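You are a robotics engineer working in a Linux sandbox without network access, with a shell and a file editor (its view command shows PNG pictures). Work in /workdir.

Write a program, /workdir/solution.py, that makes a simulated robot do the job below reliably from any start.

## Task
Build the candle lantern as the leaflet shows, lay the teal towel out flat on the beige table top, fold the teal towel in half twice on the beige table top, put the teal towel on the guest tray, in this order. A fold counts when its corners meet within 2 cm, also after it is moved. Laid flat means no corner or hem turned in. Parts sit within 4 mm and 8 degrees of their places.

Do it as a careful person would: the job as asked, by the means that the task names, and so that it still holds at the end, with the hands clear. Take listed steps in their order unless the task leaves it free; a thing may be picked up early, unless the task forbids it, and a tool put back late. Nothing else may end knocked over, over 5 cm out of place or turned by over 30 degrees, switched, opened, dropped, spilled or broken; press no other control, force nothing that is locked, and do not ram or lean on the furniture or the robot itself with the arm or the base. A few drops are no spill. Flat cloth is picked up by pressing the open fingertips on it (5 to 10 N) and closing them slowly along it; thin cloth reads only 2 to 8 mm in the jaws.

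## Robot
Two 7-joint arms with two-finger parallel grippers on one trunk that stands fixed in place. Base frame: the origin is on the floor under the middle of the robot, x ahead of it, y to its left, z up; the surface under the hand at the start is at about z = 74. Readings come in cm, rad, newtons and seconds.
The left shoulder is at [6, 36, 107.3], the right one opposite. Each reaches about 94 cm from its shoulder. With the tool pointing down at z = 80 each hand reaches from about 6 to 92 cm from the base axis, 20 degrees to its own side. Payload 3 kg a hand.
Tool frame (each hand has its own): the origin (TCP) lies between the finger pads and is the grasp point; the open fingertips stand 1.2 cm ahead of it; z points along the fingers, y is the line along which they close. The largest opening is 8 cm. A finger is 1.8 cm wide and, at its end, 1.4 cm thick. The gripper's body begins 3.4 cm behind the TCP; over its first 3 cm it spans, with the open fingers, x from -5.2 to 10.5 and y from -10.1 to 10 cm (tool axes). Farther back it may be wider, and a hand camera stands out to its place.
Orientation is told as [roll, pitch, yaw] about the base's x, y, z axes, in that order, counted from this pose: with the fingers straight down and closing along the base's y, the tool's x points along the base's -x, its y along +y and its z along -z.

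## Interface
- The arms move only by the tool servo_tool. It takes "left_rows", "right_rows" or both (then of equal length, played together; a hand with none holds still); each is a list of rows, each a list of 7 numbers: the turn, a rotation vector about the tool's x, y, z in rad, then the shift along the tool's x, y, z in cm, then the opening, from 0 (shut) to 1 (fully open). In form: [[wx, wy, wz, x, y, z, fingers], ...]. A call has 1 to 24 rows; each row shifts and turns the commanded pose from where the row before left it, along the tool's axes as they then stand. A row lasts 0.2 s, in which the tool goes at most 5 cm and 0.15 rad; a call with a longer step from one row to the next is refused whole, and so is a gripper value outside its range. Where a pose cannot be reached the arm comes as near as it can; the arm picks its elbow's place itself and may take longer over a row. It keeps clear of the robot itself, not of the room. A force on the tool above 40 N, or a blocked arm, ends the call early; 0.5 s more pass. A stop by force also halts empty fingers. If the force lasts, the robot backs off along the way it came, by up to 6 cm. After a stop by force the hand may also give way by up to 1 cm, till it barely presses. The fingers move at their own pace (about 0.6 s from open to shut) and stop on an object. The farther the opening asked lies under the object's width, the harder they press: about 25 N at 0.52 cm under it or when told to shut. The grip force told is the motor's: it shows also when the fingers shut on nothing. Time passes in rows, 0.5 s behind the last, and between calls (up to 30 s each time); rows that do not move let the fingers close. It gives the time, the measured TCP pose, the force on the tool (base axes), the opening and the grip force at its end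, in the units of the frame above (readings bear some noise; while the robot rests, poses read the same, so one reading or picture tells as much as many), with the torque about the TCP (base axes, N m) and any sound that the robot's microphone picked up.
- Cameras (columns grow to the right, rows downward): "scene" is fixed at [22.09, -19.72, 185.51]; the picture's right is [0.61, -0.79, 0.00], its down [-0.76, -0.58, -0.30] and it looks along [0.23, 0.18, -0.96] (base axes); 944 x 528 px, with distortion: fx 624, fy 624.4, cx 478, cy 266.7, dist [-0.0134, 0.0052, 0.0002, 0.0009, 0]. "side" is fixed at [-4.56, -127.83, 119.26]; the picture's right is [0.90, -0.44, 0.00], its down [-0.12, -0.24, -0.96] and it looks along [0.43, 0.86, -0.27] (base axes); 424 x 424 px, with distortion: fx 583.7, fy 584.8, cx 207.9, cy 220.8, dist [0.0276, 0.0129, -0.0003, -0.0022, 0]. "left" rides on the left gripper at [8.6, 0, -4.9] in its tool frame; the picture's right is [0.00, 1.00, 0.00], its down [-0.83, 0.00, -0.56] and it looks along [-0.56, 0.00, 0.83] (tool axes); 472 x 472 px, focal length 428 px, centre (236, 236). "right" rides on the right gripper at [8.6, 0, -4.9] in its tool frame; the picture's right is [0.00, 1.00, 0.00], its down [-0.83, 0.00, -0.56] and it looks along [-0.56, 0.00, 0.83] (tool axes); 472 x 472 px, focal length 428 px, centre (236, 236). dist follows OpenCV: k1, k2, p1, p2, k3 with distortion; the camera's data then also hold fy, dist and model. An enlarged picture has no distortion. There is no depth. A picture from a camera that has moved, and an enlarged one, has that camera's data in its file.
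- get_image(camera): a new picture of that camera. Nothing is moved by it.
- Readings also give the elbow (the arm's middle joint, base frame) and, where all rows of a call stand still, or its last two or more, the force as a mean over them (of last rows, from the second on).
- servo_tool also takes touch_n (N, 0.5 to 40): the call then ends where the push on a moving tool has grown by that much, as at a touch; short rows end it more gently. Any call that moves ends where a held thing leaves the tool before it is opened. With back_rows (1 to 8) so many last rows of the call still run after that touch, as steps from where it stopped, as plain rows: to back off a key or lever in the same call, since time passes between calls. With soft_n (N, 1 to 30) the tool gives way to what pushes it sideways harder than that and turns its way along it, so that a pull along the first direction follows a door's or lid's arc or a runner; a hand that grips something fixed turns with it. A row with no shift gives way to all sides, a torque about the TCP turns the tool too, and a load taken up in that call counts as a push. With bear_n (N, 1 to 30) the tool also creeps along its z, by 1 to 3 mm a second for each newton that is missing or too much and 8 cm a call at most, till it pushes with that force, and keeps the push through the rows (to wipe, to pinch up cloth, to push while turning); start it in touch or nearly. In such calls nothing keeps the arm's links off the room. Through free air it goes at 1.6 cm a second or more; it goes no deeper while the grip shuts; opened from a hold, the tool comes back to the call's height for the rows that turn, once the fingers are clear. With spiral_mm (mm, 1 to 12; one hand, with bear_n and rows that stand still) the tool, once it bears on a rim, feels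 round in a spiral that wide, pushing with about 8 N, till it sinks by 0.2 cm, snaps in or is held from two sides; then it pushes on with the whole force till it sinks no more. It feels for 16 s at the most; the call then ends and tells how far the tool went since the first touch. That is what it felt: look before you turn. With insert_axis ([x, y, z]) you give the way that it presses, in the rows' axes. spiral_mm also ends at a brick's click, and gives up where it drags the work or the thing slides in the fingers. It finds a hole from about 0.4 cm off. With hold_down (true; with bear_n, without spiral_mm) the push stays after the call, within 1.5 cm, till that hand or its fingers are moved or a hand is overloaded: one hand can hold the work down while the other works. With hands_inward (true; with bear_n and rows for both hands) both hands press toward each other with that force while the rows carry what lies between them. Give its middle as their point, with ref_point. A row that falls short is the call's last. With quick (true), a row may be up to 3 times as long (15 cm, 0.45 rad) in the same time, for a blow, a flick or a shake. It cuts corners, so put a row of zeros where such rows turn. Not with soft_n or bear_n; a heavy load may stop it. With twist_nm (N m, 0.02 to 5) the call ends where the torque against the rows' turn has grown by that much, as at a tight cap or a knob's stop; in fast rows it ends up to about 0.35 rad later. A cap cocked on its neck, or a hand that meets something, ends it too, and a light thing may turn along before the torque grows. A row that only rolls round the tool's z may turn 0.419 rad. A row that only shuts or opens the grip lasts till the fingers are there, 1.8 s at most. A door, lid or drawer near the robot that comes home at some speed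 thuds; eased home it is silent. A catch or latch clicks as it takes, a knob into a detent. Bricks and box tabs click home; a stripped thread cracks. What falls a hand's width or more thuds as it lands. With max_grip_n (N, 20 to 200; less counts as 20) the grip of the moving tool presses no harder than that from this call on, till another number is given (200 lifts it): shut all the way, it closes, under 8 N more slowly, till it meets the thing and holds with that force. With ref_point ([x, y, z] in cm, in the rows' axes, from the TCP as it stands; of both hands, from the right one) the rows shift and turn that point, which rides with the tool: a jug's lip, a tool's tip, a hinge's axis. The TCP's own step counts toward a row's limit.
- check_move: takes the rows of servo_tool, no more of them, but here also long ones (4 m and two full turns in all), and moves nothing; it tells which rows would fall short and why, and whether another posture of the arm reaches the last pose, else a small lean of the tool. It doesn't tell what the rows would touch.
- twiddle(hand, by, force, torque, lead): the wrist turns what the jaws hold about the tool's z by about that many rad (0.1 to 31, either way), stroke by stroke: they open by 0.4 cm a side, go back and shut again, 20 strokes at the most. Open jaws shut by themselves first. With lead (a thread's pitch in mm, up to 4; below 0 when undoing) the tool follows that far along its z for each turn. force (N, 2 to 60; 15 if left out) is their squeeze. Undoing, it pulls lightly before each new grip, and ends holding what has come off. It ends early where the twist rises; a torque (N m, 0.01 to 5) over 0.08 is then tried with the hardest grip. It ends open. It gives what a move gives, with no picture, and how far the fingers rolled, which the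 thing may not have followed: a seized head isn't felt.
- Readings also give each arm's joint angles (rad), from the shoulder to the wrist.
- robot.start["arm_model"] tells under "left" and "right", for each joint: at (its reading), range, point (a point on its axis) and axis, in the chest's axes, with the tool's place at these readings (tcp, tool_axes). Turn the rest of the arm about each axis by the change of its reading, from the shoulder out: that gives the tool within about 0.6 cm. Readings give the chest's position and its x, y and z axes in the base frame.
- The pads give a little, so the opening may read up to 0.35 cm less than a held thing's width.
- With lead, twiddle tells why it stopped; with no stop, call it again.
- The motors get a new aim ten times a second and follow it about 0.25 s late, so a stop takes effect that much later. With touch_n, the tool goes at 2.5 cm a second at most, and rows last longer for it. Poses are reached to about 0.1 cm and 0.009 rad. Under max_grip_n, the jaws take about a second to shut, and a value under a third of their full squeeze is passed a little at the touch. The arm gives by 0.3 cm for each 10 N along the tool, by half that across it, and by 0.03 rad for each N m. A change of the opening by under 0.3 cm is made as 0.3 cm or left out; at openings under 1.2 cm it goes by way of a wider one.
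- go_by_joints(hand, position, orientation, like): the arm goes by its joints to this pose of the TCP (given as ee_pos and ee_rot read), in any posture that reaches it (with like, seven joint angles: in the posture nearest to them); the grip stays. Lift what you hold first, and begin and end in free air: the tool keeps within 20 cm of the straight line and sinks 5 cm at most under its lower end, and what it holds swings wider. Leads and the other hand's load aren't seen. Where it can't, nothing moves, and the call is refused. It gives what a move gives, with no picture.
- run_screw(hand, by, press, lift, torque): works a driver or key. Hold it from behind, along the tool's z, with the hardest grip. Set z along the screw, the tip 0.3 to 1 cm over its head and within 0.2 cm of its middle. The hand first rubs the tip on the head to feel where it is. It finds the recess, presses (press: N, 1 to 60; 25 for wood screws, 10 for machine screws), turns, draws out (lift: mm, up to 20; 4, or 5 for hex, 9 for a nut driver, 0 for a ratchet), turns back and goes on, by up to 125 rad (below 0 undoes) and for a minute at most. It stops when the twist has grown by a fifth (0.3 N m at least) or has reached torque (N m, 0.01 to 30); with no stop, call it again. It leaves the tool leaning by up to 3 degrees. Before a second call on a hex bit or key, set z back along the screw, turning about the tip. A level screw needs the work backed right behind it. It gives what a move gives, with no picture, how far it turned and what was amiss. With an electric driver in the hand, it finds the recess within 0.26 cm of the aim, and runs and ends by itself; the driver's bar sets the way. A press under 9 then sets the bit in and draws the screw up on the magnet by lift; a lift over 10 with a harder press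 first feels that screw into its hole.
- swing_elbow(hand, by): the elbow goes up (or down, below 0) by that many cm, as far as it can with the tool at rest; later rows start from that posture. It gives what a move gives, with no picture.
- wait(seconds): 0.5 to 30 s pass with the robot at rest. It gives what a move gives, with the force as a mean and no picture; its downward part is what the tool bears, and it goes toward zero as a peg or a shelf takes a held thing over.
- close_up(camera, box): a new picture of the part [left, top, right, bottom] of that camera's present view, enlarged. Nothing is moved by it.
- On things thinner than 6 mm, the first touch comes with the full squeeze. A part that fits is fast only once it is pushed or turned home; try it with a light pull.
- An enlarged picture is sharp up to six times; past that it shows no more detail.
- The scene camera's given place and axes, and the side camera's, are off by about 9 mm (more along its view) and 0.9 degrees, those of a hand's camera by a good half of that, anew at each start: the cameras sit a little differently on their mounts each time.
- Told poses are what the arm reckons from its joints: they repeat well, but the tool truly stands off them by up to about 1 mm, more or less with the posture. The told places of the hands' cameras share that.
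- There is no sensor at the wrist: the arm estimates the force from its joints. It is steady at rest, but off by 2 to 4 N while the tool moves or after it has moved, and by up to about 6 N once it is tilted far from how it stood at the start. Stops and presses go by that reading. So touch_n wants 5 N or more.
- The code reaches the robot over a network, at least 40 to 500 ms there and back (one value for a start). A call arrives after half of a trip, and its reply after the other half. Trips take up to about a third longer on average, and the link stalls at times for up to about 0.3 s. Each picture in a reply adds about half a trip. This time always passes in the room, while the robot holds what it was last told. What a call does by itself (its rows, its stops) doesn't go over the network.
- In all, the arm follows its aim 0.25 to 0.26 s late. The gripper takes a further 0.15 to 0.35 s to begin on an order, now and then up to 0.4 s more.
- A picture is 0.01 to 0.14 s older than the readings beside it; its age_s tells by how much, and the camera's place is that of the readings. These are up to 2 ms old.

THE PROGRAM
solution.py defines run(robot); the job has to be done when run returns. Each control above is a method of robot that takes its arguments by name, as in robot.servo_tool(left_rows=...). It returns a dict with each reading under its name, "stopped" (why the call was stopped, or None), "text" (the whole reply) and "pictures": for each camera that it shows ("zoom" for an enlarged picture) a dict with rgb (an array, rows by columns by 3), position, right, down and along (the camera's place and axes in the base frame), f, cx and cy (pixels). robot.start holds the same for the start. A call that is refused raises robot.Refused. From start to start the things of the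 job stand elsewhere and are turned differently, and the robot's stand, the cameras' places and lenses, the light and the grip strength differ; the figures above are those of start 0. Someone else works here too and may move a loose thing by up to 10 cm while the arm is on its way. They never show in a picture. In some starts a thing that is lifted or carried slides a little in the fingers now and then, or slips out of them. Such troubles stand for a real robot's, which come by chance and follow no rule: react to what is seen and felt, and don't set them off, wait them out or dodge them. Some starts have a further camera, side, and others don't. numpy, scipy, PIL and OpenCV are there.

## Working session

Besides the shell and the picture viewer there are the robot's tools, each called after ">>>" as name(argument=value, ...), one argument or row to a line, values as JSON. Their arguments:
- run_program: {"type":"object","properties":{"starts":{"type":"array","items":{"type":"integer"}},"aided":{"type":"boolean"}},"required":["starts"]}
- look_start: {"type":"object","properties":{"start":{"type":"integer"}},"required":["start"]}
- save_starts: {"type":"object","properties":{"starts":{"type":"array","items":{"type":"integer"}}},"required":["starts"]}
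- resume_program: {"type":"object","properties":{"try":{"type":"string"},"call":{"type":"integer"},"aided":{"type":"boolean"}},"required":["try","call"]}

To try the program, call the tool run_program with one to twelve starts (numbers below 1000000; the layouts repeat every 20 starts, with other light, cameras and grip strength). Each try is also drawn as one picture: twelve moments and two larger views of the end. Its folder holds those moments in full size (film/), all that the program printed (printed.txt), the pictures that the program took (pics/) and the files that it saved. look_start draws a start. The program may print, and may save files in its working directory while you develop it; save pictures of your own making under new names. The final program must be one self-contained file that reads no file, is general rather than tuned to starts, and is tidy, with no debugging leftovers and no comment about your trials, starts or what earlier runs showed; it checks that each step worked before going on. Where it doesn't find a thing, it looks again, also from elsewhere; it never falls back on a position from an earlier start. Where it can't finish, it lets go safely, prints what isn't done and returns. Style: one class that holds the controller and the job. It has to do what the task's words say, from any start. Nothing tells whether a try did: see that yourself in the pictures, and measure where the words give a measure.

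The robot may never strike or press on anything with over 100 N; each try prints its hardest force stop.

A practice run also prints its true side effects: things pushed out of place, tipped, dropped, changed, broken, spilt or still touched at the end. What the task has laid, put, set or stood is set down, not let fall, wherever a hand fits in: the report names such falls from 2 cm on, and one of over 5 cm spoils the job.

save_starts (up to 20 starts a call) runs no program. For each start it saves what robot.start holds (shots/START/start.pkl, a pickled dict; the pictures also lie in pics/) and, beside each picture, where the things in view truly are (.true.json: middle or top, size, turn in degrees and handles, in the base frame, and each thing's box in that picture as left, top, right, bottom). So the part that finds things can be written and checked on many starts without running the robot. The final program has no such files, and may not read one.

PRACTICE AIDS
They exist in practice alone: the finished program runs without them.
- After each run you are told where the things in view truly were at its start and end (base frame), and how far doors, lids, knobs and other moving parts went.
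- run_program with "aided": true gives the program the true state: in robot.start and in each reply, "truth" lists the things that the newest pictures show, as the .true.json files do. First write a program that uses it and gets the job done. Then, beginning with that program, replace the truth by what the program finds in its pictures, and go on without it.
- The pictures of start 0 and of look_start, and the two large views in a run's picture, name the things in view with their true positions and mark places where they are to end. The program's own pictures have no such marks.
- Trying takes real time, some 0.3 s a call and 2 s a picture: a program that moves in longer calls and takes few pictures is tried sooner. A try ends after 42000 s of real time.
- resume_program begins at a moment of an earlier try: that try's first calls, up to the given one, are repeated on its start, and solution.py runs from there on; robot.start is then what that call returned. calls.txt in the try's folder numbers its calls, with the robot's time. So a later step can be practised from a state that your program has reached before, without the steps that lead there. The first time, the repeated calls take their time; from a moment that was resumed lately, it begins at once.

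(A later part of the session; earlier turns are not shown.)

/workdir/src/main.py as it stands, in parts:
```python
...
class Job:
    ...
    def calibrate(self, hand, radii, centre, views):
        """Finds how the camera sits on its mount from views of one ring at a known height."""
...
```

```bash
cd /workdir; python3 tools/st.py 042 2>&1 | grep -E '^ +(drag|hard|inx|iny|nose|spine|iron) |^042|packet' | cut -c1-200; sed -n 1,30p tools/st.py | cut -c1-300
```

```text
042_start81 {'t': 492.4, 'v': 52, 'psi': -0.17, 'near': 0.69, 'far': -0.02, 'margin': 4.6, 'end': 5.09, 'apex': 10.29, 'gape': 4.2, 'extra': 0.6, 'drift': 0.0}
   packet L2[-0.7  0.2] L3[-1.6  0.4] L4[ 0.7  0.0] z[ 0.3  0.8  1.8  2.8] D2.3 top 3.5 v 56
     hard    s[-2.0  0.3] h1.70 z1.79  fz   2   3 | [-2.0  0.2] [-2.0  0.1] [-2.1 -0.1] [-2.1  0.2] -> L2[-0.7  0.1] L3[-1.5  0.1] L4[ 0.7  0.0] z[ 0.3  0.8  1.7  2.6] D2.2 3.5
     drag    s[ 0.0  2.0] h2.40 z2.38  fz   0  -0 | [ 0.0  0.0] [ 0.0  0.0] [ 0.0  0.0] [ 0.0  0.0] -> L2[-0.7  0.1] L3[-1.5  0.1] L4[ 0.7  0.0] z[ 0.3  0.8  1.7  2.6] D2.2 3.5
     drag    s[ 0.0  2.0] h2.25 z2.28  fz   1   1 | [ 0.0  0.0] [ 0.0  0.0] [ 0.0  0.0] [ 0.1  0.0] -> L2[-0.7  0.2] L3[-1.5  0.1] L4[ 0.7  0.0] z[ 0.3  0.8  1.7  2.6] D2.2 3.5
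     iny     s[ 0.0 -2.5] h0.70 z0.67  fz   1   1 | [-0.1 -0.4] [-0.1 -0.3] [-0.2 -0.5] [-0.1 -0.2] -> L2[-0.7  0.3] L3[-1.6  0.0] L4[ 0.7  0.2] z[ 0.3  0.8  1.7  2.4] D2.3 3.5
     drag    s[-2.0 -0.2] h2.25 z2.32  fz   1   1 | [-0.1 -0.1] [-0.1 -0.1] [-0.2  0.0] [-0.1  0.0] -> L2[-0.7  0.3] L3[-1.6  0.1] L4[ 0.7  0.3] z[ 0.3  0.8  1.7  2.4] D2.3 3.5
     inx     s[ 2.5  0.0] h1.00 z1.02  fz   2  -0 | [ 0.1  0.2] [ 0.1  0.0] [ 0.3  0.0] [ 0.0  0.0] -> L2[-0.7  0.1] L3[-1.4 -0.1] L4[ 0.6  0.1] z[ 0.3  0.8  1.5  2.5] D2.0 3.5
     iron    s[ 0.0 -0.3] h1.70 z1.72  fz   2   1 | [ 0.0  0.0] [ 0.0  0.0] [ 0.0  0.0] [ 0.0  0.0] -> L2[-0.7  0.1] L3[-1.4 -0.1] L4[ 0.7  0.2] z[ 0.3  0.8  1.5  2.4] D2.1 3.5
     nose    s[-2.0  1.5] h2.70 z2.66  fz   1   1 | [ 0.0  0.0] [ 0.0  0.0] [ 0.0  0.0] [ 0.0  0.0] -> L2[-0.7  0.1] L3[-1.4 -0.1] L4[ 0.7  0.2] z[ 0.3  0.8  1.5  2.4] D2.1 3.5
     spine   s[ 0.0  2.5] h2.80 z2.85  fz   1   0 | [ 0.0  0.0] [ 0.0  0.0] [ 0.0  0.0] [ 0.0  0.0] -> L2[-0.7  0.1] L3[-1.4 -0.1] L4[ 0.7  0.2] z[ 0.3  0.8  1.5  2.4] D2.1 3.1
   packet2 L2[-0.7  0.1] L3[-1.4 -0.1] L4[ 0.7  0.2] z[ 0.3  0.8  1.5  2.4] D2.1 top 3.1 v 59
042_start83 {'t': 453.7, 'v': 53, 'psi': -0.2, 'near': 0.66, 'far': -0.29, 'margin': 4.6, 'end': 4.46, 'apex': 10.61, 'gape': 3.2, 'extra': 1.73, 'drift': 0.0}
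   packet L2[-2.5 -2.5] L3[27.1 -3.1] L4[29.2 -4.1] z[ 0.3  0.3  0.9  0.3] D31.7 top 2.1 v 56
042_start86 {'t': 433.4, 'v': 50, 'psi': -0.2, 'near': 0.73, 'far': -0.1, 'margin': 4.6, 'end': 4.98, 'apex': 10.07, 'gape': 4.2, 'extra': 2.02, 'drift': 0.0}
   packet L2[-1.3 -0.1] L3[-1.6 -0.4] L4[-0.6 -1.5] z[ 0.3  0.7  1.5  2.7] D1.6 top 3.7 v 54
     drag    s[ 0.0  2.0] h2.40 z2.45  fz   3   2 | [ 0.0  0.0] [ 0.0  0.0] [ 0.0  0.0] [ 0.0  0.0] -> L2[-1.3 -0.1] L3[-1.6 -0.4] L4[-0.6 -1.5] z[ 0.3  0.7  1.5  2.7] D1.6 3.7
     spine   s[ 0.0  2.5] h2.80 z2.87  fz   0   1 | [ 0.0  0.0] [ 0.0  0.0] [ 0.0  0.0] [ 0.0  0.0] -> L2[-1.3 -0.1] L3[-1.6 -0.4] L4[-0.6 -1.5] z[ 0.3  0.7  1.5  2.7] D1.6 3.7
     drag    s[ 0.0  2.0] h2.25 z2.32  fz   1   1 | [ 0.0  0.0] [ 0.0  0.0] [-0.1  0.0] [ 0.0  0.0] -> L2[-1.3 -0.1] L3[-1.7 -0.4] L4[-0.6 -1.5] z[ 0.3  0.7  1.5  2.7] D1.7 3.7
     iron    s[ 0.0 -0.3] h1.70 z1.70  fz   3   2 | [ 0.0  0.0] [ 0.0  0.0] [ 0.1  0.0] [ 0.0  0.0] -> L2[-1.3 -0.1] L3[-1.6 -0.4] L4[-0.6 -1.5] z[ 0.3  0.7  1.5  2.7] D1.6 3.7
     drag    s[-1.4  1.5] h2.10 z2.11  fz   2   2 | [-0.6  0.4] [-0.6  0.4] [-0.6  0.3] [-0.7  0.7] -> L2[-1.2 -0.2] L3[-1.6 -0.5] L4[-0.7 -1.3] z[ 0.3  0.7  1.4  2.6] D1.7 3.6
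     iny     s[ 0.0 -2.5] h1.25 z1.21  fz   2   1 | [-0.1 -0.2] [-0.1 -0.1] [-0.1 -0.5] [ 0.1 -0.1] -> L2[-1.2 -0.1] L3[-1.6 -0.8] L4[-0.5 -1.2] z[ 0.3  0.7  1.5  2.6] D1.8 3.6
     hard    s[-1.9  0.7] h1.70 z1.76  fz   5   4 | [-1.9  0.6] [-1.9  0.5] [-2.0  0.6] [-1.9  0.5] -> L2[-1.2 -0.3] L3[-1.6 -0.9] L4[-0.5 -1.4] z[ 0.3  0.7  1.5  2.6] D1.8 3.5
     inx     s[ 2.5  0.0] h0.70 z0.66  fz   2   1 | [ 0.2  0.0] [ 0.4 -0.1] [ 0.4  0.1] [ 0.1  0.1] -> L2[-1.0 -0.4] L3[-1.4 -0.8] L4[-0.6 -1.3] z[ 0.3  0.6  1.4  2.8] D1.6 3.5
     nose    s[-2.0  1.5] h2.30 z2.32  fz   0   1 | [ 0.0  0.0] [ 0.0  0.0] [ 0.0  0.0] [ 0.0  0.0] -> L2[-1.0 -0.4] L3[-1.4 -0.8] L4[-0.6 -1.3] z[ 0.3  0.6  1.4  2.8] D1.6 3.5
   packet2 L2[-1.0 -0.4] L3[-1.4 -0.8] L4[-0.6 -1.3] z[ 0.3  0.6  1.4  2.8] D1.6 top 3.5 v 57
042_start88 {'t': 408.2, 'v': 47, 'psi': -0.1, 'near': 0.73, 'far': -0.16, 'margin': 4.6, 'end': 4.63, 'apex': 10.01, 'gape': 3.2, 'extra': 1.75, 'drift': 0.0}
   packet L2[-0.4 -0.3] L3[-2.0 -2.4] L4[ 0.8 -2.8] z[ 0.3  1.1  1.4  3.6] D3.1 top 3.6 v 51
     drag    s[-2.0  0.3] h2.25 z2.23  fz   1  -0 | [-0.1  0.0] [-0.1  0.0] [ 0.0  0.0] [-0.2  0.1] -> L2[-0.4 -0.3] L3[-1.9 -2.4] L4[ 0.4 -2.8] z[ 0.3  1.1  1.4  3.2] D3.1 3.5
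     inx     s[ 2.5  0.0] h0.70 z0.62  fz   2   1 | [ 0.1  0.0] [ 0.1 -0.1] [ 0.1  0.0] [ 0.1  0.1] -> L2[-0.4 -0.4] L3[-1.9 -2.4] L4[ 0.4 -2.7] z[ 0.3  1.1  1.1  3.2] D3.1 3.5
     drag    s[ 0.0  2.0] h2.10 z2.12  fz   3   0 | [ 0.1  0.2] [ 0.1  0.3] [ 0.1  0.3] [ 0.2  0.4] -> L2[-0.4 -0.3] L3[-1.9 -2.3] L4[ 0.4 -2.6] z[ 0.3  1.1  1.1  3.2] D3.0 3.6
     nose    s[-2.5  0.0] h2.30 z2.37  fz   2   1 | [-1.9 -1.0] [-1.8 -1.0] [-1.6 -1.2] [-1.6 -1.0] -> L2[-0.4 -0.4] L3[-1.6 -2.5] L4[ 0.7 -2.6] z[ 0.3  1.1  1.1  3.1] D3.0 3.6
     spine   s[ 0.0  2.5] h2.80 z2.79  fz   1   2 | [ 0.0  0.0] [ 0.0  0.0] [ 0.0  0.0] [ 0.0  0.0] -> L2[-0.4 -0.4] L3[-1.6 -2.5] L4[ 0.7 -2.6] z[ 0.3  1.1  1.1  3.1] D3.0 3.1
     iny     s[ 0.0 -2.5] h0.70 z0.87  fz   5   6 | [-0.2 -0.5] [-0.1 -0.4] [-0.1 -0.5] [ 0.0 -0.3] -> L2[-0.3 -0.3] L3[-1.5 -2.4] L4[ 0.8 -2.3] z[ 0.3  1.0  1.0  3.2] D2.8 3.2
     drag    s[-2.0  0.0] h2.25 z2.28  fz   1   2 | [-0.1  0.1] [-0.2  0.0] [-0.1  0.0] [-0.1  0.2] -> L2[-0.4 -0.4] L3[-1.6 -2.5] L4[ 0.7 -2.3] z[ 0.3  1.0  1.0  3.1] D3.0 3.1
     iron    s[ 0.0 -0.3] h1.70 z1.70  fz   3   2 | [ 0.0  0.0] [ 0.0  0.0] [ 0.0  0.0] [ 0.0  0.0] -> L2[-0.4 -0.4] L3[-1.5 -2.4] L4[ 0.8 -2.2] z[ 0.3  1.0  1.1  3.1] D2.8 3.1
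     hard    s[-2.0 -0.2] h1.70 z1.81  fz   4   3 | [-2.1 -0.4] [-2.2 -0.4] [-2.1 -0.5] [-2.0 -0.2] -> L2[-0.4 -0.4] L3[-1.5 -2.5] L4[ 0.9 -2.2] z[ 0.3  1.0  1.1  3.2] D2.9 3.2
   packet2 L2[-0.4 -0.4] L3[-1.5 -2.5] L4[ 0.9 -2.2] z[ 0.3  1.0  1.1  3.2] D2.9 top 3.2 v 54
042_start91 {'t': 457.7, 'v': 55, 'psi': -0.15, 'near': 0.66, 'far': -0.09, 'margin': 4.6, 'end': 4.37, 'apex': 10.19, 'gape': 4.2, 'extra': 1.33, 'drift': 0.0}
   packet L2[-0.7  0.8] L3[-2.1 -0.2] L4[ 0.4 -1.3] z[ 0.3  0.8  1.7  2.8] D2.7 top 4.1 v 59
     drag    s[-1.8  0.8] h2.25 z2.34  fz  -0  -1 | [-0.1  0.0] [ 0.0  0.0] [ 0.0  0.1] [-0.1  0.0] -> L2[-0.6  0.8] L3[-2.0 -0.1] L4[ 0.3 -1.2] z[ 0.3  0.8  1.7  2.7] D2.5 4.1
     spine   s[ 0.0  2.5] h2.40 z2.42  fz  -2  -1 | [ 0.0  0.0] [ 0.0  0.0] [ 0.0  0.0] [ 0.0  0.0] -> L2[-0.6  0.8] L3[-2.0 -0.1] L4[ 0.3 -1.2] z[ 0.3  0.8  1.7  2.7] D2.5 4.1
     iron    s[ 0.0 -0.3] h1.70 z1.75  fz  -0   0 | [ 0.0  0.0] [ 0.0  0.0] [ 0.0  0.1] [ 0.0  0.0] -> L2[-0.7  0.8] L3[-2.0 -0.1] L4[ 0.4 -1.1] z[ 0.3  0.8  1.7  2.7] D2.6 4.1
     drag    s[-1.9  0.8] h2.40 z2.49  fz  -1  -1 | [ 0.0  0.0] [ 0.0  0.0] [ 0.0  0.0] [ 0.0  0.0] -> L2[-0.7  0.8] L3[-2.0 -0.1] L4[ 0.4 -1.1] z[ 0.3  0.8  1.7  2.7] D2.6 4.1
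     inx     s[ 2.5  0.0] h1.25 z1.23  fz   0  -1 | [ 0.0  0.0] [ 0.0  0.0] [ 0.5 -0.2] [ 0.1  0.1] -> L2[-0.7  0.8] L3[-1.5 -0.3] L4[ 0.5 -1.0] z[ 0.3  0.8  1.8  2.7] D2.2 4.1
     iny     s[ 0.0 -2.5] h0.70 z0.75  fz  -0  -0 | [-0.2 -1.1] [-0.3 -0.8] [-0.5 -0.7] [-0.2 -0.4] -> L2[-0.8  1.1] L3[-1.7  0.2] L4[ 0.5 -0.3] z[ 0.3  0.5  2.0  2.7] D2.3 4.1
     nose    s[-2.5  0.0] h2.70 z2.69  fz  -1  -0 | [ 0.0  0.0] [ 0.0  0.0] [ 0.0  0.0] [ 0.0  0.0] -> L2[-0.8  1.1] L3[-1.7  0.2] L4[ 0.5 -0.3] z[ 0.3  0.5  2.0  2.7] D2.3 4.1
     hard    s[-1.9  0.4] h1.70 z1.78  fz   1   2 | [-2.0  0.4] [-2.0  0.3] [-2.2  0.4] [-1.9  0.4] -> L2[-0.8  1.1] L3[-1.7  0.1] L4[ 0.6 -0.3] z[ 0.3  0.5  1.8  2.7] D2.3 3.9
     drag    s[-2.0  0.0] h2.25 z2.24  fz   0  -1 | [ 0.0  0.0] [ 0.0  0.0] [-0.1  0.0] [ 0.1  0.0] -> L2[-0.8  1.1] L3[-1.7  0.1] L4[ 0.6 -0.3] z[ 0.3  0.5  1.8  2.7] D2.3 3.9
   packet2 L2[-0.8  1.1] L3[-1.7  0.1] L4[ 0.6 -0.3] z[ 0.3  0.5  1.8  2.7] D2.3 top 3.9 v 62
import sys,glob,json,numpy as np
np.set_printoptions(precision=1,suppress=True,floatmode='fixed',linewidth=220,sign=' ')
for run in sys.argv[1:]:
 for d in sorted(glob.glob(f'runs/{run}_start*')):
    ph=''
    for l in open(d+'/log.txt'):
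        if 'STROKE FAILED' in l: print('   ',l[:120].strip())
        if not l.startswith('DATA'): continue
        r=json.loads(l[5:]); L=np.array(r['K'])[r['O']]
        def st(L):
            if ph=='h': return f"n{(L[1]-L[0])[:2]} f{(L[2]-L[3])[:2]}"
            D=max(np.linalg.norm((a-b)[:2]) for a in L for b in L); return f"L2{(L[1]-L[0])[:2]} L3{(L[2]-L[0])[:2]} L4{(L[3]-L[0])[:2]} z{L[:,2]} D{D:.1f}"
        if r['tag']=='flat': print(d[5:],{k:v for k,v in r.items() if k not in('K','O','tag','top')}); continue
        if r['tag']!='stroke':
            ph='h' if 'half' in r['tag'] else 'p'; print('  ',r['tag'],st(L),'top',r['top'],'v',r['v']); continue
        A,B=np.array(r['A']),np.array(r['B'])
        print(f"     {r['name']:7s} s{np.array(r['shift'])} h{r['h']:.2f} z{r['z']:.2f}{'!' if r['hit'] else ' '} fz{r['f0'][2]:4.0f}{r['f1'][2]:4.0f} |",*[f"{x}" for x in (L-A)[:,:2]],'->',st(L),r['top'])
```

```bash
cd /workdir; python3 - <<'E'
import glob,json,numpy as np
np.set_printoptions(precision=1,suppress=True,floatmode='fixed',linewidth=220,sign=' ')
for d in sorted(glob.glob('runs/042_start*')):
    for l in open(d+'/log.txt'):
        if l.startswith('DATA'):
            r=json.loads(l[5:])
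            if r['tag']=='stroke' and r['name'][:3] in('inx','iny','sid','hem'):
                A,B,L=np.array(r['A']),np.array(r['B']),np.array(r['K'])[r['O']]
                print(d[-2:],r['name'],r['h'],'shift',np.array(r['shift']),'end-rel',(np.array(r['xy'])+r['shift']-A[:,:2]).ravel(),'\n      during',*(B-A),'\n      after ',*(L-A))
E
```

```text
81 hemn 0.62 shift [ 0.0 -2.9] end-rel [  2.3   0.4   3.0  -0.1 -26.2  -0.9 -27.2  -0.3] 
      during [-0.1 -0.4  0.0] [ 0.1 -1.7 -0.2] [ 0.0  0.1  0.0] [ 0.0  0.0  0.0] 
      after  [-0.1 -0.1  0.0] [ 0.0 -0.4 -0.1] [ 0.0  0.0  0.0] [ 0.0  0.0  0.0]
81 hemf 0.82 shift [ 0.0 -2.6] end-rel [25.8  1.5 26.4  1.4 -3.0  0.2 -4.0  0.8] 
      during [ 0.1  0.0  0.0] [ 0.0  0.1  0.0] [-0.2 -1.0  0.1] [ 0.0 -0.1  0.0] 
      after  [ 0.1  0.0  0.0] [ 0.0  0.1  0.0] [ 0.0 -0.2  0.0] [ 0.0 -0.1  0.0]
81 side 0.82 shift [-1.9  0.0] end-rel [28.9 -1.4 29.6 -1.6  0.1 -2.5 -0.9 -2.0] 
      during [ 0.0  0.0  0.0] [ 0.0  0.0  0.0] [-0.9  0.0  0.1] [-0.1  0.0  0.0] 
      after  [ 0.0  0.0  0.0] [ 0.0  0.0  0.0] [-0.1  0.0  0.1] [ 0.0  0.0  0.0]
81 hemf 0.72 shift [ 0.0 -2.5] end-rel [25.6  1.4 26.3  1.2 -3.0  0.3 -4.1  0.8] 
      during [ 0.0  0.0  0.0] [ 0.0  0.0  0.0] [-0.2 -0.8  0.1] [ 0.0  0.0  0.0] 
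      after  [ 0.0  0.0  0.0] [ 0.0  0.0  0.0] [ 0.0  0.0  0.0] [ 0.0  0.0  0.0]
81 iny 0.7 shift [ 0.0 -2.5] end-rel [ 1.0  0.2  1.7  0.0  2.5  0.1  0.3  0.2] 
      during [-0.1 -0.6  0.0] [ 0.1 -2.0 -0.2] [ 0.0 -1.7  0.6] [-0.2 -1.6  0.0] 
      after  [-0.1 -0.4  0.0] [-0.1 -0.3  0.0] [-0.2 -0.5  0.0] [-0.1 -0.2 -0.2]
81 inx 1.0 shift [ 2.5  0.0] end-rel [-1.2 -1.9 -0.5 -2.2  0.4 -2.0 -1.9 -2.2] 
      during [ 0.2  0.1  0.0] [ 0.5  0.1 -0.1] [ 1.5  0.0  0.0] [ 0.4 -0.1  1.2] 
      after  [ 0.1  0.2  0.0] [ 0.1  0.0  0.0] [ 0.3  0.0 -0.2] [ 0.0  0.0  0.1]
83 hemf 0.72 shift [ 0.0 -3.6] end-rel [24.1 -1.7 26.7  1.0 -3.0 -0.8 -3.2  1.7] 
      during [ 0.0  0.1  0.0] [ 0.1  0.2  0.1] [-0.1 -1.9  0.2] [ 1.3 -0.2  0.1] 
      after  [ 0.0  0.1  0.0] [ 0.1  0.1  0.1] [-0.1 -0.1 -0.2] [ 1.8  1.6  0.1]
83 side 0.82 shift [ 2.7  0.0] end-rel [ -1.9  -5.2   0.6  -2.5 -28.9  -4.1 -31.0  -3.3] 
      during [ 0.0  0.0  0.0] [ 1.8  0.0  0.0] [ 0.0  0.0  0.0] [ 0.0  0.0  0.0] 
      after  [ 0.0  0.0  0.0] [ 0.2 -0.1 -0.4] [ 0.0  0.0  0.0] [ 0.0  0.0  0.0]
86 hemf 0.62 shift [ 0.0 -3.1] end-rel [25.0  0.8 26.4  1.2 -3.0 -0.3 -4.6  0.8] 
      during [ 0.0  0.0  0.0] [ 0.0  0.0  0.0] [-0.1 -1.4  0.2] [-0.2 -0.1  0.0] 
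      after  [ 0.0  0.0  0.0] [ 0.0  0.0  0.0] [ 0.0 -0.1  0.0] [-0.1  0.0  0.0]
86 hemf 0.82 shift [ 0.0 -3.0] end-rel [24.7 -0.2 26.2  0.1 -3.0 -0.2 -4.5  0.8] 
      during [ 0.0  0.0  0.0] [ 0.0  0.0  0.0] [-0.3 -0.9  0.1] [-0.2 -0.3  0.0] 
      after  [ 0.0  0.0  0.0] [ 0.0  0.0  0.0] [ 0.0  0.0 -0.1] [-0.2  0.1  0.0]
86 hemf 0.62 shift [ 0.0 -2.9] end-rel [24.7 -0.1 26.2  0.2 -3.0 -0.1 -4.3  0.8] 
      during [ 0.0  0.0  0.0] [ 0.0  0.0  0.0] [-0.2 -1.1  0.0] [-0.1 -0.8  0.0] 
      after  [ 0.0  0.0  0.0] [ 0.0  0.0  0.0] [ 0.1  0.0 -0.1] [ 0.0 -0.2  0.0]
86 hemf 0.62 shift [ 0.0 -3.2] end-rel [24.7 -1.8 26.2 -1.6 -3.0 -0.4 -4.2  0.8] 
      during [ 0.0  0.0  0.0] [ 0.0  0.0  0.0] [-0.1 -1.3  0.3] [-0.1 -0.6  0.0] 
      after  [ 0.0  0.0  0.0] [ 0.0  0.0  0.0] [ 0.0 -0.1  0.0] [ 0.0  0.0  0.0]
86 hemf 0.62 shift [ 0.0 -3.1] end-rel [24.7 -2.8 26.2 -2.6 -3.0 -0.3 -4.1  0.8] 
      during [ 0.0  0.1  0.0] [ 0.1  0.1  0.0] [ 0.0 -1.5  0.1] [ 0.0 -1.0  0.0] 
      after  [ 0.0  0.0  0.0] [ 0.0  0.0  0.0] [ 0.1 -0.1 -0.2] [ 0.1 -0.3  0.0]
86 iny 1.25 shift [ 0.0 -2.5] end-rel [ 0.9 -0.4  2.1 -0.2  2.5  0.1  1.6  0.9] 
      during [-0.1 -0.2  0.0] [-0.1 -0.2  0.0] [ 0.0 -1.3  0.1] [ 0.0 -0.7  0.1] 
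      after  [-0.1 -0.2  0.0] [-0.1 -0.1  0.0] [-0.1 -0.5  0.1] [ 0.1 -0.1  0.0]
86 inx 0.7 shift [ 2.5  0.0] end-rel [-1.2 -2.9  0.0 -2.6  0.4 -2.0 -0.7 -1.5] 
      during [ 0.4  0.0  0.0] [ 1.1  0.0 -0.1] [ 1.6  0.0  0.0] [ 0.7 -0.1  1.7] 
      after  [ 0.2  0.0  0.0] [ 0.4 -0.1 -0.1] [ 0.4  0.1 -0.1] [ 0.1  0.1  0.2]
88 hemf 0.62 shift [ 0.0 -3.1] end-rel [26.1 -0.1 26.4  0.2 -3.0 -0.3 -3.7  0.8] 
      during [ 0.0  0.0  0.0] [ 0.0  0.0  0.0] [ 0.0 -1.8  0.2] [-0.1 -1.5  0.0] 
      after  [ 0.0  0.0  0.0] [ 0.0  0.0  0.0] [-0.1 -0.2  0.0] [-0.1 -0.1  0.0]
88 side 0.62 shift [-2.2  0.0] end-rel [28.9 -1.4 29.2 -1.1 -0.1 -2.5 -0.9 -1.5] 
      during [ 0.0  0.0  0.0] [ 0.0  0.0  0.0] [-1.5  0.2  0.0] [-1.7  0.1  0.0] 
      after  [ 0.0  0.0  0.0] [ 0.0  0.0  0.0] [-0.4  0.1  0.0] [-0.8  0.0  0.0]
88 hemf 0.82 shift [ 0.0 -3.1] end-rel [25.7  1.0 26.0  1.3 -3.0 -0.3 -3.4  0.8] 
      during [ 0.0  0.0  0.0] [ 0.0  0.0  0.0] [ 0.0 -1.5 -0.2] [ 0.1 -1.2  0.0] 
      after  [ 0.0  0.0  0.0] [ 0.0  0.0  0.0] [ 0.0 -0.1  0.0] [ 0.2 -0.1  0.0]
88 inx 0.7 shift [ 2.5  0.0] end-rel [-1.5 -4.4 -1.1 -4.1  0.4 -2.0 -1.9 -1.6] 
      during [ 0.1  0.0  0.0] [ 0.3 -0.1  0.2] [ 1.6  0.0  0.1] [ 0.6  0.0  0.9] 
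      after  [ 0.1  0.0  0.0] [ 0.1 -0.1  0.0] [ 0.1  0.0 -0.3] [ 0.1  0.1  0.0]
88 iny 0.7 shift [ 0.0 -2.5] end-rel [ 0.9 -2.3  1.3 -1.9  2.5  0.1  0.3  0.2] 
      during [ 0.0 -2.3  0.0] [ 0.1 -2.3 -0.1] [ 0.1 -2.5  0.0] [-0.1 -1.6 -0.1] 
      after  [-0.2 -0.5  0.1] [-0.1 -0.4  0.4] [-0.1 -0.5 -0.2] [ 0.0 -0.3  0.2]
91 hemf 0.62 shift [ 0.0 -3.4] end-rel [25.8  0.9 26.5  0.2 -3.0 -0.6 -4.1  0.8] 
      during [ 0.1  0.0  0.0] [ 0.1  0.2  0.0] [ 0.1 -1.7  0.4] [-0.3 -0.7  0.1] 
      after  [ 0.1  0.0  0.0] [ 0.1  0.1  0.0] [ 0.2  0.0  0.0] [-0.3  0.0  0.0]
91 hemf 0.82 shift [ 0.0 -3.4] end-rel [25.9  0.9 26.6  0.1 -3.0 -0.6 -3.6  0.8] 
      during [ 0.0  0.0  0.0] [ 0.0  0.1  0.0] [-0.1 -0.8  0.0] [-0.1 -0.4  0.0] 
      after  [ 0.0  0.0  0.0] [ 0.0  0.0  0.0] [ 0.0 -0.1  0.0] [ 0.1 -0.1  0.0]
91 inx 1.25 shift [ 2.5  0.0] end-rel [-1.6 -2.1 -0.9 -2.9  0.4 -2.0 -2.0 -1.0] 
      during [ 0.0  0.0  0.0] [ 0.1  0.0  0.1] [ 1.4 -0.1  0.1] [ 0.2  0.1  0.0] 
      after  [ 0.0  0.0  0.0] [ 0.0  0.0  0.0] [ 0.5 -0.2  0.1] [ 0.1  0.1  0.0]
91 iny 0.7 shift [ 0.0 -2.5] end-rel [ 1.0 -0.2  1.7 -1.0  2.4  0.0  0.5  0.8] 
      during [-0.1 -2.1  0.0] [ 0.0 -2.4 -0.1] [ 0.0 -1.9  0.8] [ 0.1 -1.7  1.0] 
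      after  [-0.2 -1.1  0.0] [-0.3 -0.8 -0.1] [-0.5 -0.7 -0.2] [-0.2 -0.4 -0.1]
```

```bash
cd /workdir
python3 - <<'E'
import sys,re,glob,json,numpy as np
np.set_printoptions(precision=1,suppress=True,floatmode='fixed',linewidth=200,sign=' ')
def vs(s): return [np.array(v.split(),float) for v in re.findall(r'\[([-\d. ]+)\]',s)]
for d in sorted(glob.glob('runs/04[12]_start*')):
    L=open(d+'/log.txt').read().split('\n')
    for i,l in enumerate(L):
        if not l.startswith('DATA'): continue
        r=json.loads(l[5:]); K=np.array(r['K'])
        if r['tag']=='flat':
            o=np.argsort(K[:,1]); b=sorted(o[:2],key=lambda i:K[i,0]); t=sorted(o[2:],key=lambda i:K[i,0]); O=[b[0],t[0],t[1],b[1]]
        if r['tag'] in('half','half2'): H=K[O]; i0=i
        if r['tag']=='packet':
            blk=L[i0:i]; pin=[x for x in blk if ' pinch ' in x]; rel=[x for x in blk if ' release ' in x]; Q=K[O]
            if not rel: continue
            P=np.array(vs(pin[0].split('|')[0])[-4:])[O]; R=np.array(vs(rel[0].split('|')[0])[-4:])[O]; T=vs(pin[0].split('|')[1])[::2]
            print(d[-2:],'L1',H[0],'pinch',(P-H)[0],'rel',(R-H)[0],'end',(Q-H)[0],'| L3',P[2]-T[0]+[0,0,74],'L4',P[3]-T[0]+[0,0,74])
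E
```

```text
60 L1 [ 38.8   6.4   0.3] pinch [ 0.6  0.1  0.0] rel [ 0.8 -0.1  0.0] end [ 0.8 -0.1  0.0] | L3 [ 0.8  2.7  1.2] L4 [-0.1  0.3 -1.5]
60 L1 [ 38.8   7.5   0.3] pinch [ 0.6  0.3  0.0] rel [ 0.9  0.1  0.0] end [ 0.8  0.1  0.0] | L3 [ 0.2  1.5  0.4] L4 [ 0.0  1.4 -1.0]
61 L1 [ 32.7   7.2   0.3] pinch [ 0.4  0.0  0.0] rel [ 0.4 -0.1  0.0] end [ 0.4 -0.1  0.0] | L3 [ 0.6  2.1  1.6] L4 [-0.1 -0.2 -1.5]
62 L1 [ 28.9  10.1   0.5] pinch [ 0.6  0.3  0.0] rel [ 1.2  0.5  0.0] end [ 1.2  0.5 -0.1] | L3 [-0.3  2.5  1.9] L4 [ 0.0  1.8 -1.1]
62 L1 [ 28.8  10.3   0.3] pinch [ 0.3  0.1  0.0] rel [ 0.8  0.2  0.0] end [ 0.8  0.1  0.0] | L3 [ 1.8  1.8  1.3] L4 [ 0.1  1.3 -1.6]
65 L1 [ 41.4  10.5   0.3] pinch [ 0.4  0.0  0.0] rel [ 0.5  0.1  0.0] end [ 0.5  0.1  0.0] | L3 [ 0.9  3.0 -0.2] L4 [-0.1  0.8 -1.5]
67 L1 [ 40.3   9.8   0.3] pinch [ 0.6  0.3  0.0] rel [ 1.4  0.4  0.0] end [ 1.4  0.4  0.0] | L3 [ 0.2  1.8 -1.1] L4 [ 0.3 -1.4 -1.8]
67 L1 [ 39.9   9.6   0.5] pinch [ 0.7  0.4  0.0] rel [ 0.8  0.4  0.0] end [ 0.8  0.4  0.0] | L3 [ 0.5  2.2 -0.8] L4 [ 0.3  0.5 -1.8]
68 L1 [ 28.9  15.0   0.3] pinch [ 0.4 -0.4  0.0] rel [ 0.6 -0.4  0.0] end [ 0.5 -0.4  0.0] | L3 [ 1.0  2.8  1.0] L4 [-0.1  0.7 -1.5]
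68 L1 [ 29.4  14.9   0.3] pinch [ 0.7  0.0  0.0] rel [ 1.2  0.0  0.0] end [ 1.2  0.0  0.0] | L3 [-0.2  2.9  1.2] L4 [ 0.0  1.3 -1.4]
70 L1 [ 39.7   7.4   0.4] pinch [ 0.4 -0.2  0.0] rel [ 0.4 -0.2  0.0] end [ 0.4 -0.2 -0.1] | L3 [ 0.5  2.9  0.0] L4 [-0.2  0.6 -1.2]
73 L1 [ 45.4  14.5   0.3] pinch [ 0.7  0.0  0.0] rel [ 0.8  0.0  0.0] end [ 0.8  0.0  0.0] | L3 [ 0.2  1.7  1.9] L4 [ 0.1 -0.1  0.1]
78 L1 [ 41.3   7.9   0.3] pinch [ 0.6  0.2  0.0] rel [ 1.3 -0.1  0.0] end [ 1.3 -0.1  0.0] | L3 [ 1.0  2.6  0.2] L4 [-0.2  0.4 -1.6]
78 L1 [ 41.6   7.7   0.4] pinch [ 0.4  0.0  0.0] rel [ 0.5  0.0  0.0] end [ 0.5  0.0 -0.1] | L3 [ 0.3  2.3  0.7] L4 [ 0.2 -0.4  0.2]
81 L1 [ 30.9   6.2   0.3] pinch [ 0.6  0.4  0.0] rel [ 0.6  0.4  0.0] end [ 0.6  0.4  0.0] | L3 [ 0.8  3.0  2.0] L4 [ 0.6  2.3 -1.5]
86 L1 [ 41.3  11.1   0.3] pinch [ 0.8  0.3  0.0] rel [ 0.9  0.1  0.0] end [ 0.9  0.1  0.0] | L3 [ 0.1  2.9  1.7] L4 [ 0.1  1.8 -1.4]
88 L1 [ 26.4  15.3   0.3] pinch [ 0.4  0.0  0.0] rel [ 0.4  0.0  0.0] end [ 0.4  0.0  0.0] | L3 [ 0.8  2.5  2.0] L4 [-0.3  1.3 -1.4]
91 L1 [ 37.7  13.3   0.3] pinch [ 0.4  0.2  0.0] rel [ 0.4  0.2  0.0] end [ 0.4  0.2  0.0] | L3 [ 0.2  3.1  2.2] L4 [-0.3  1.5 -1.5]
```

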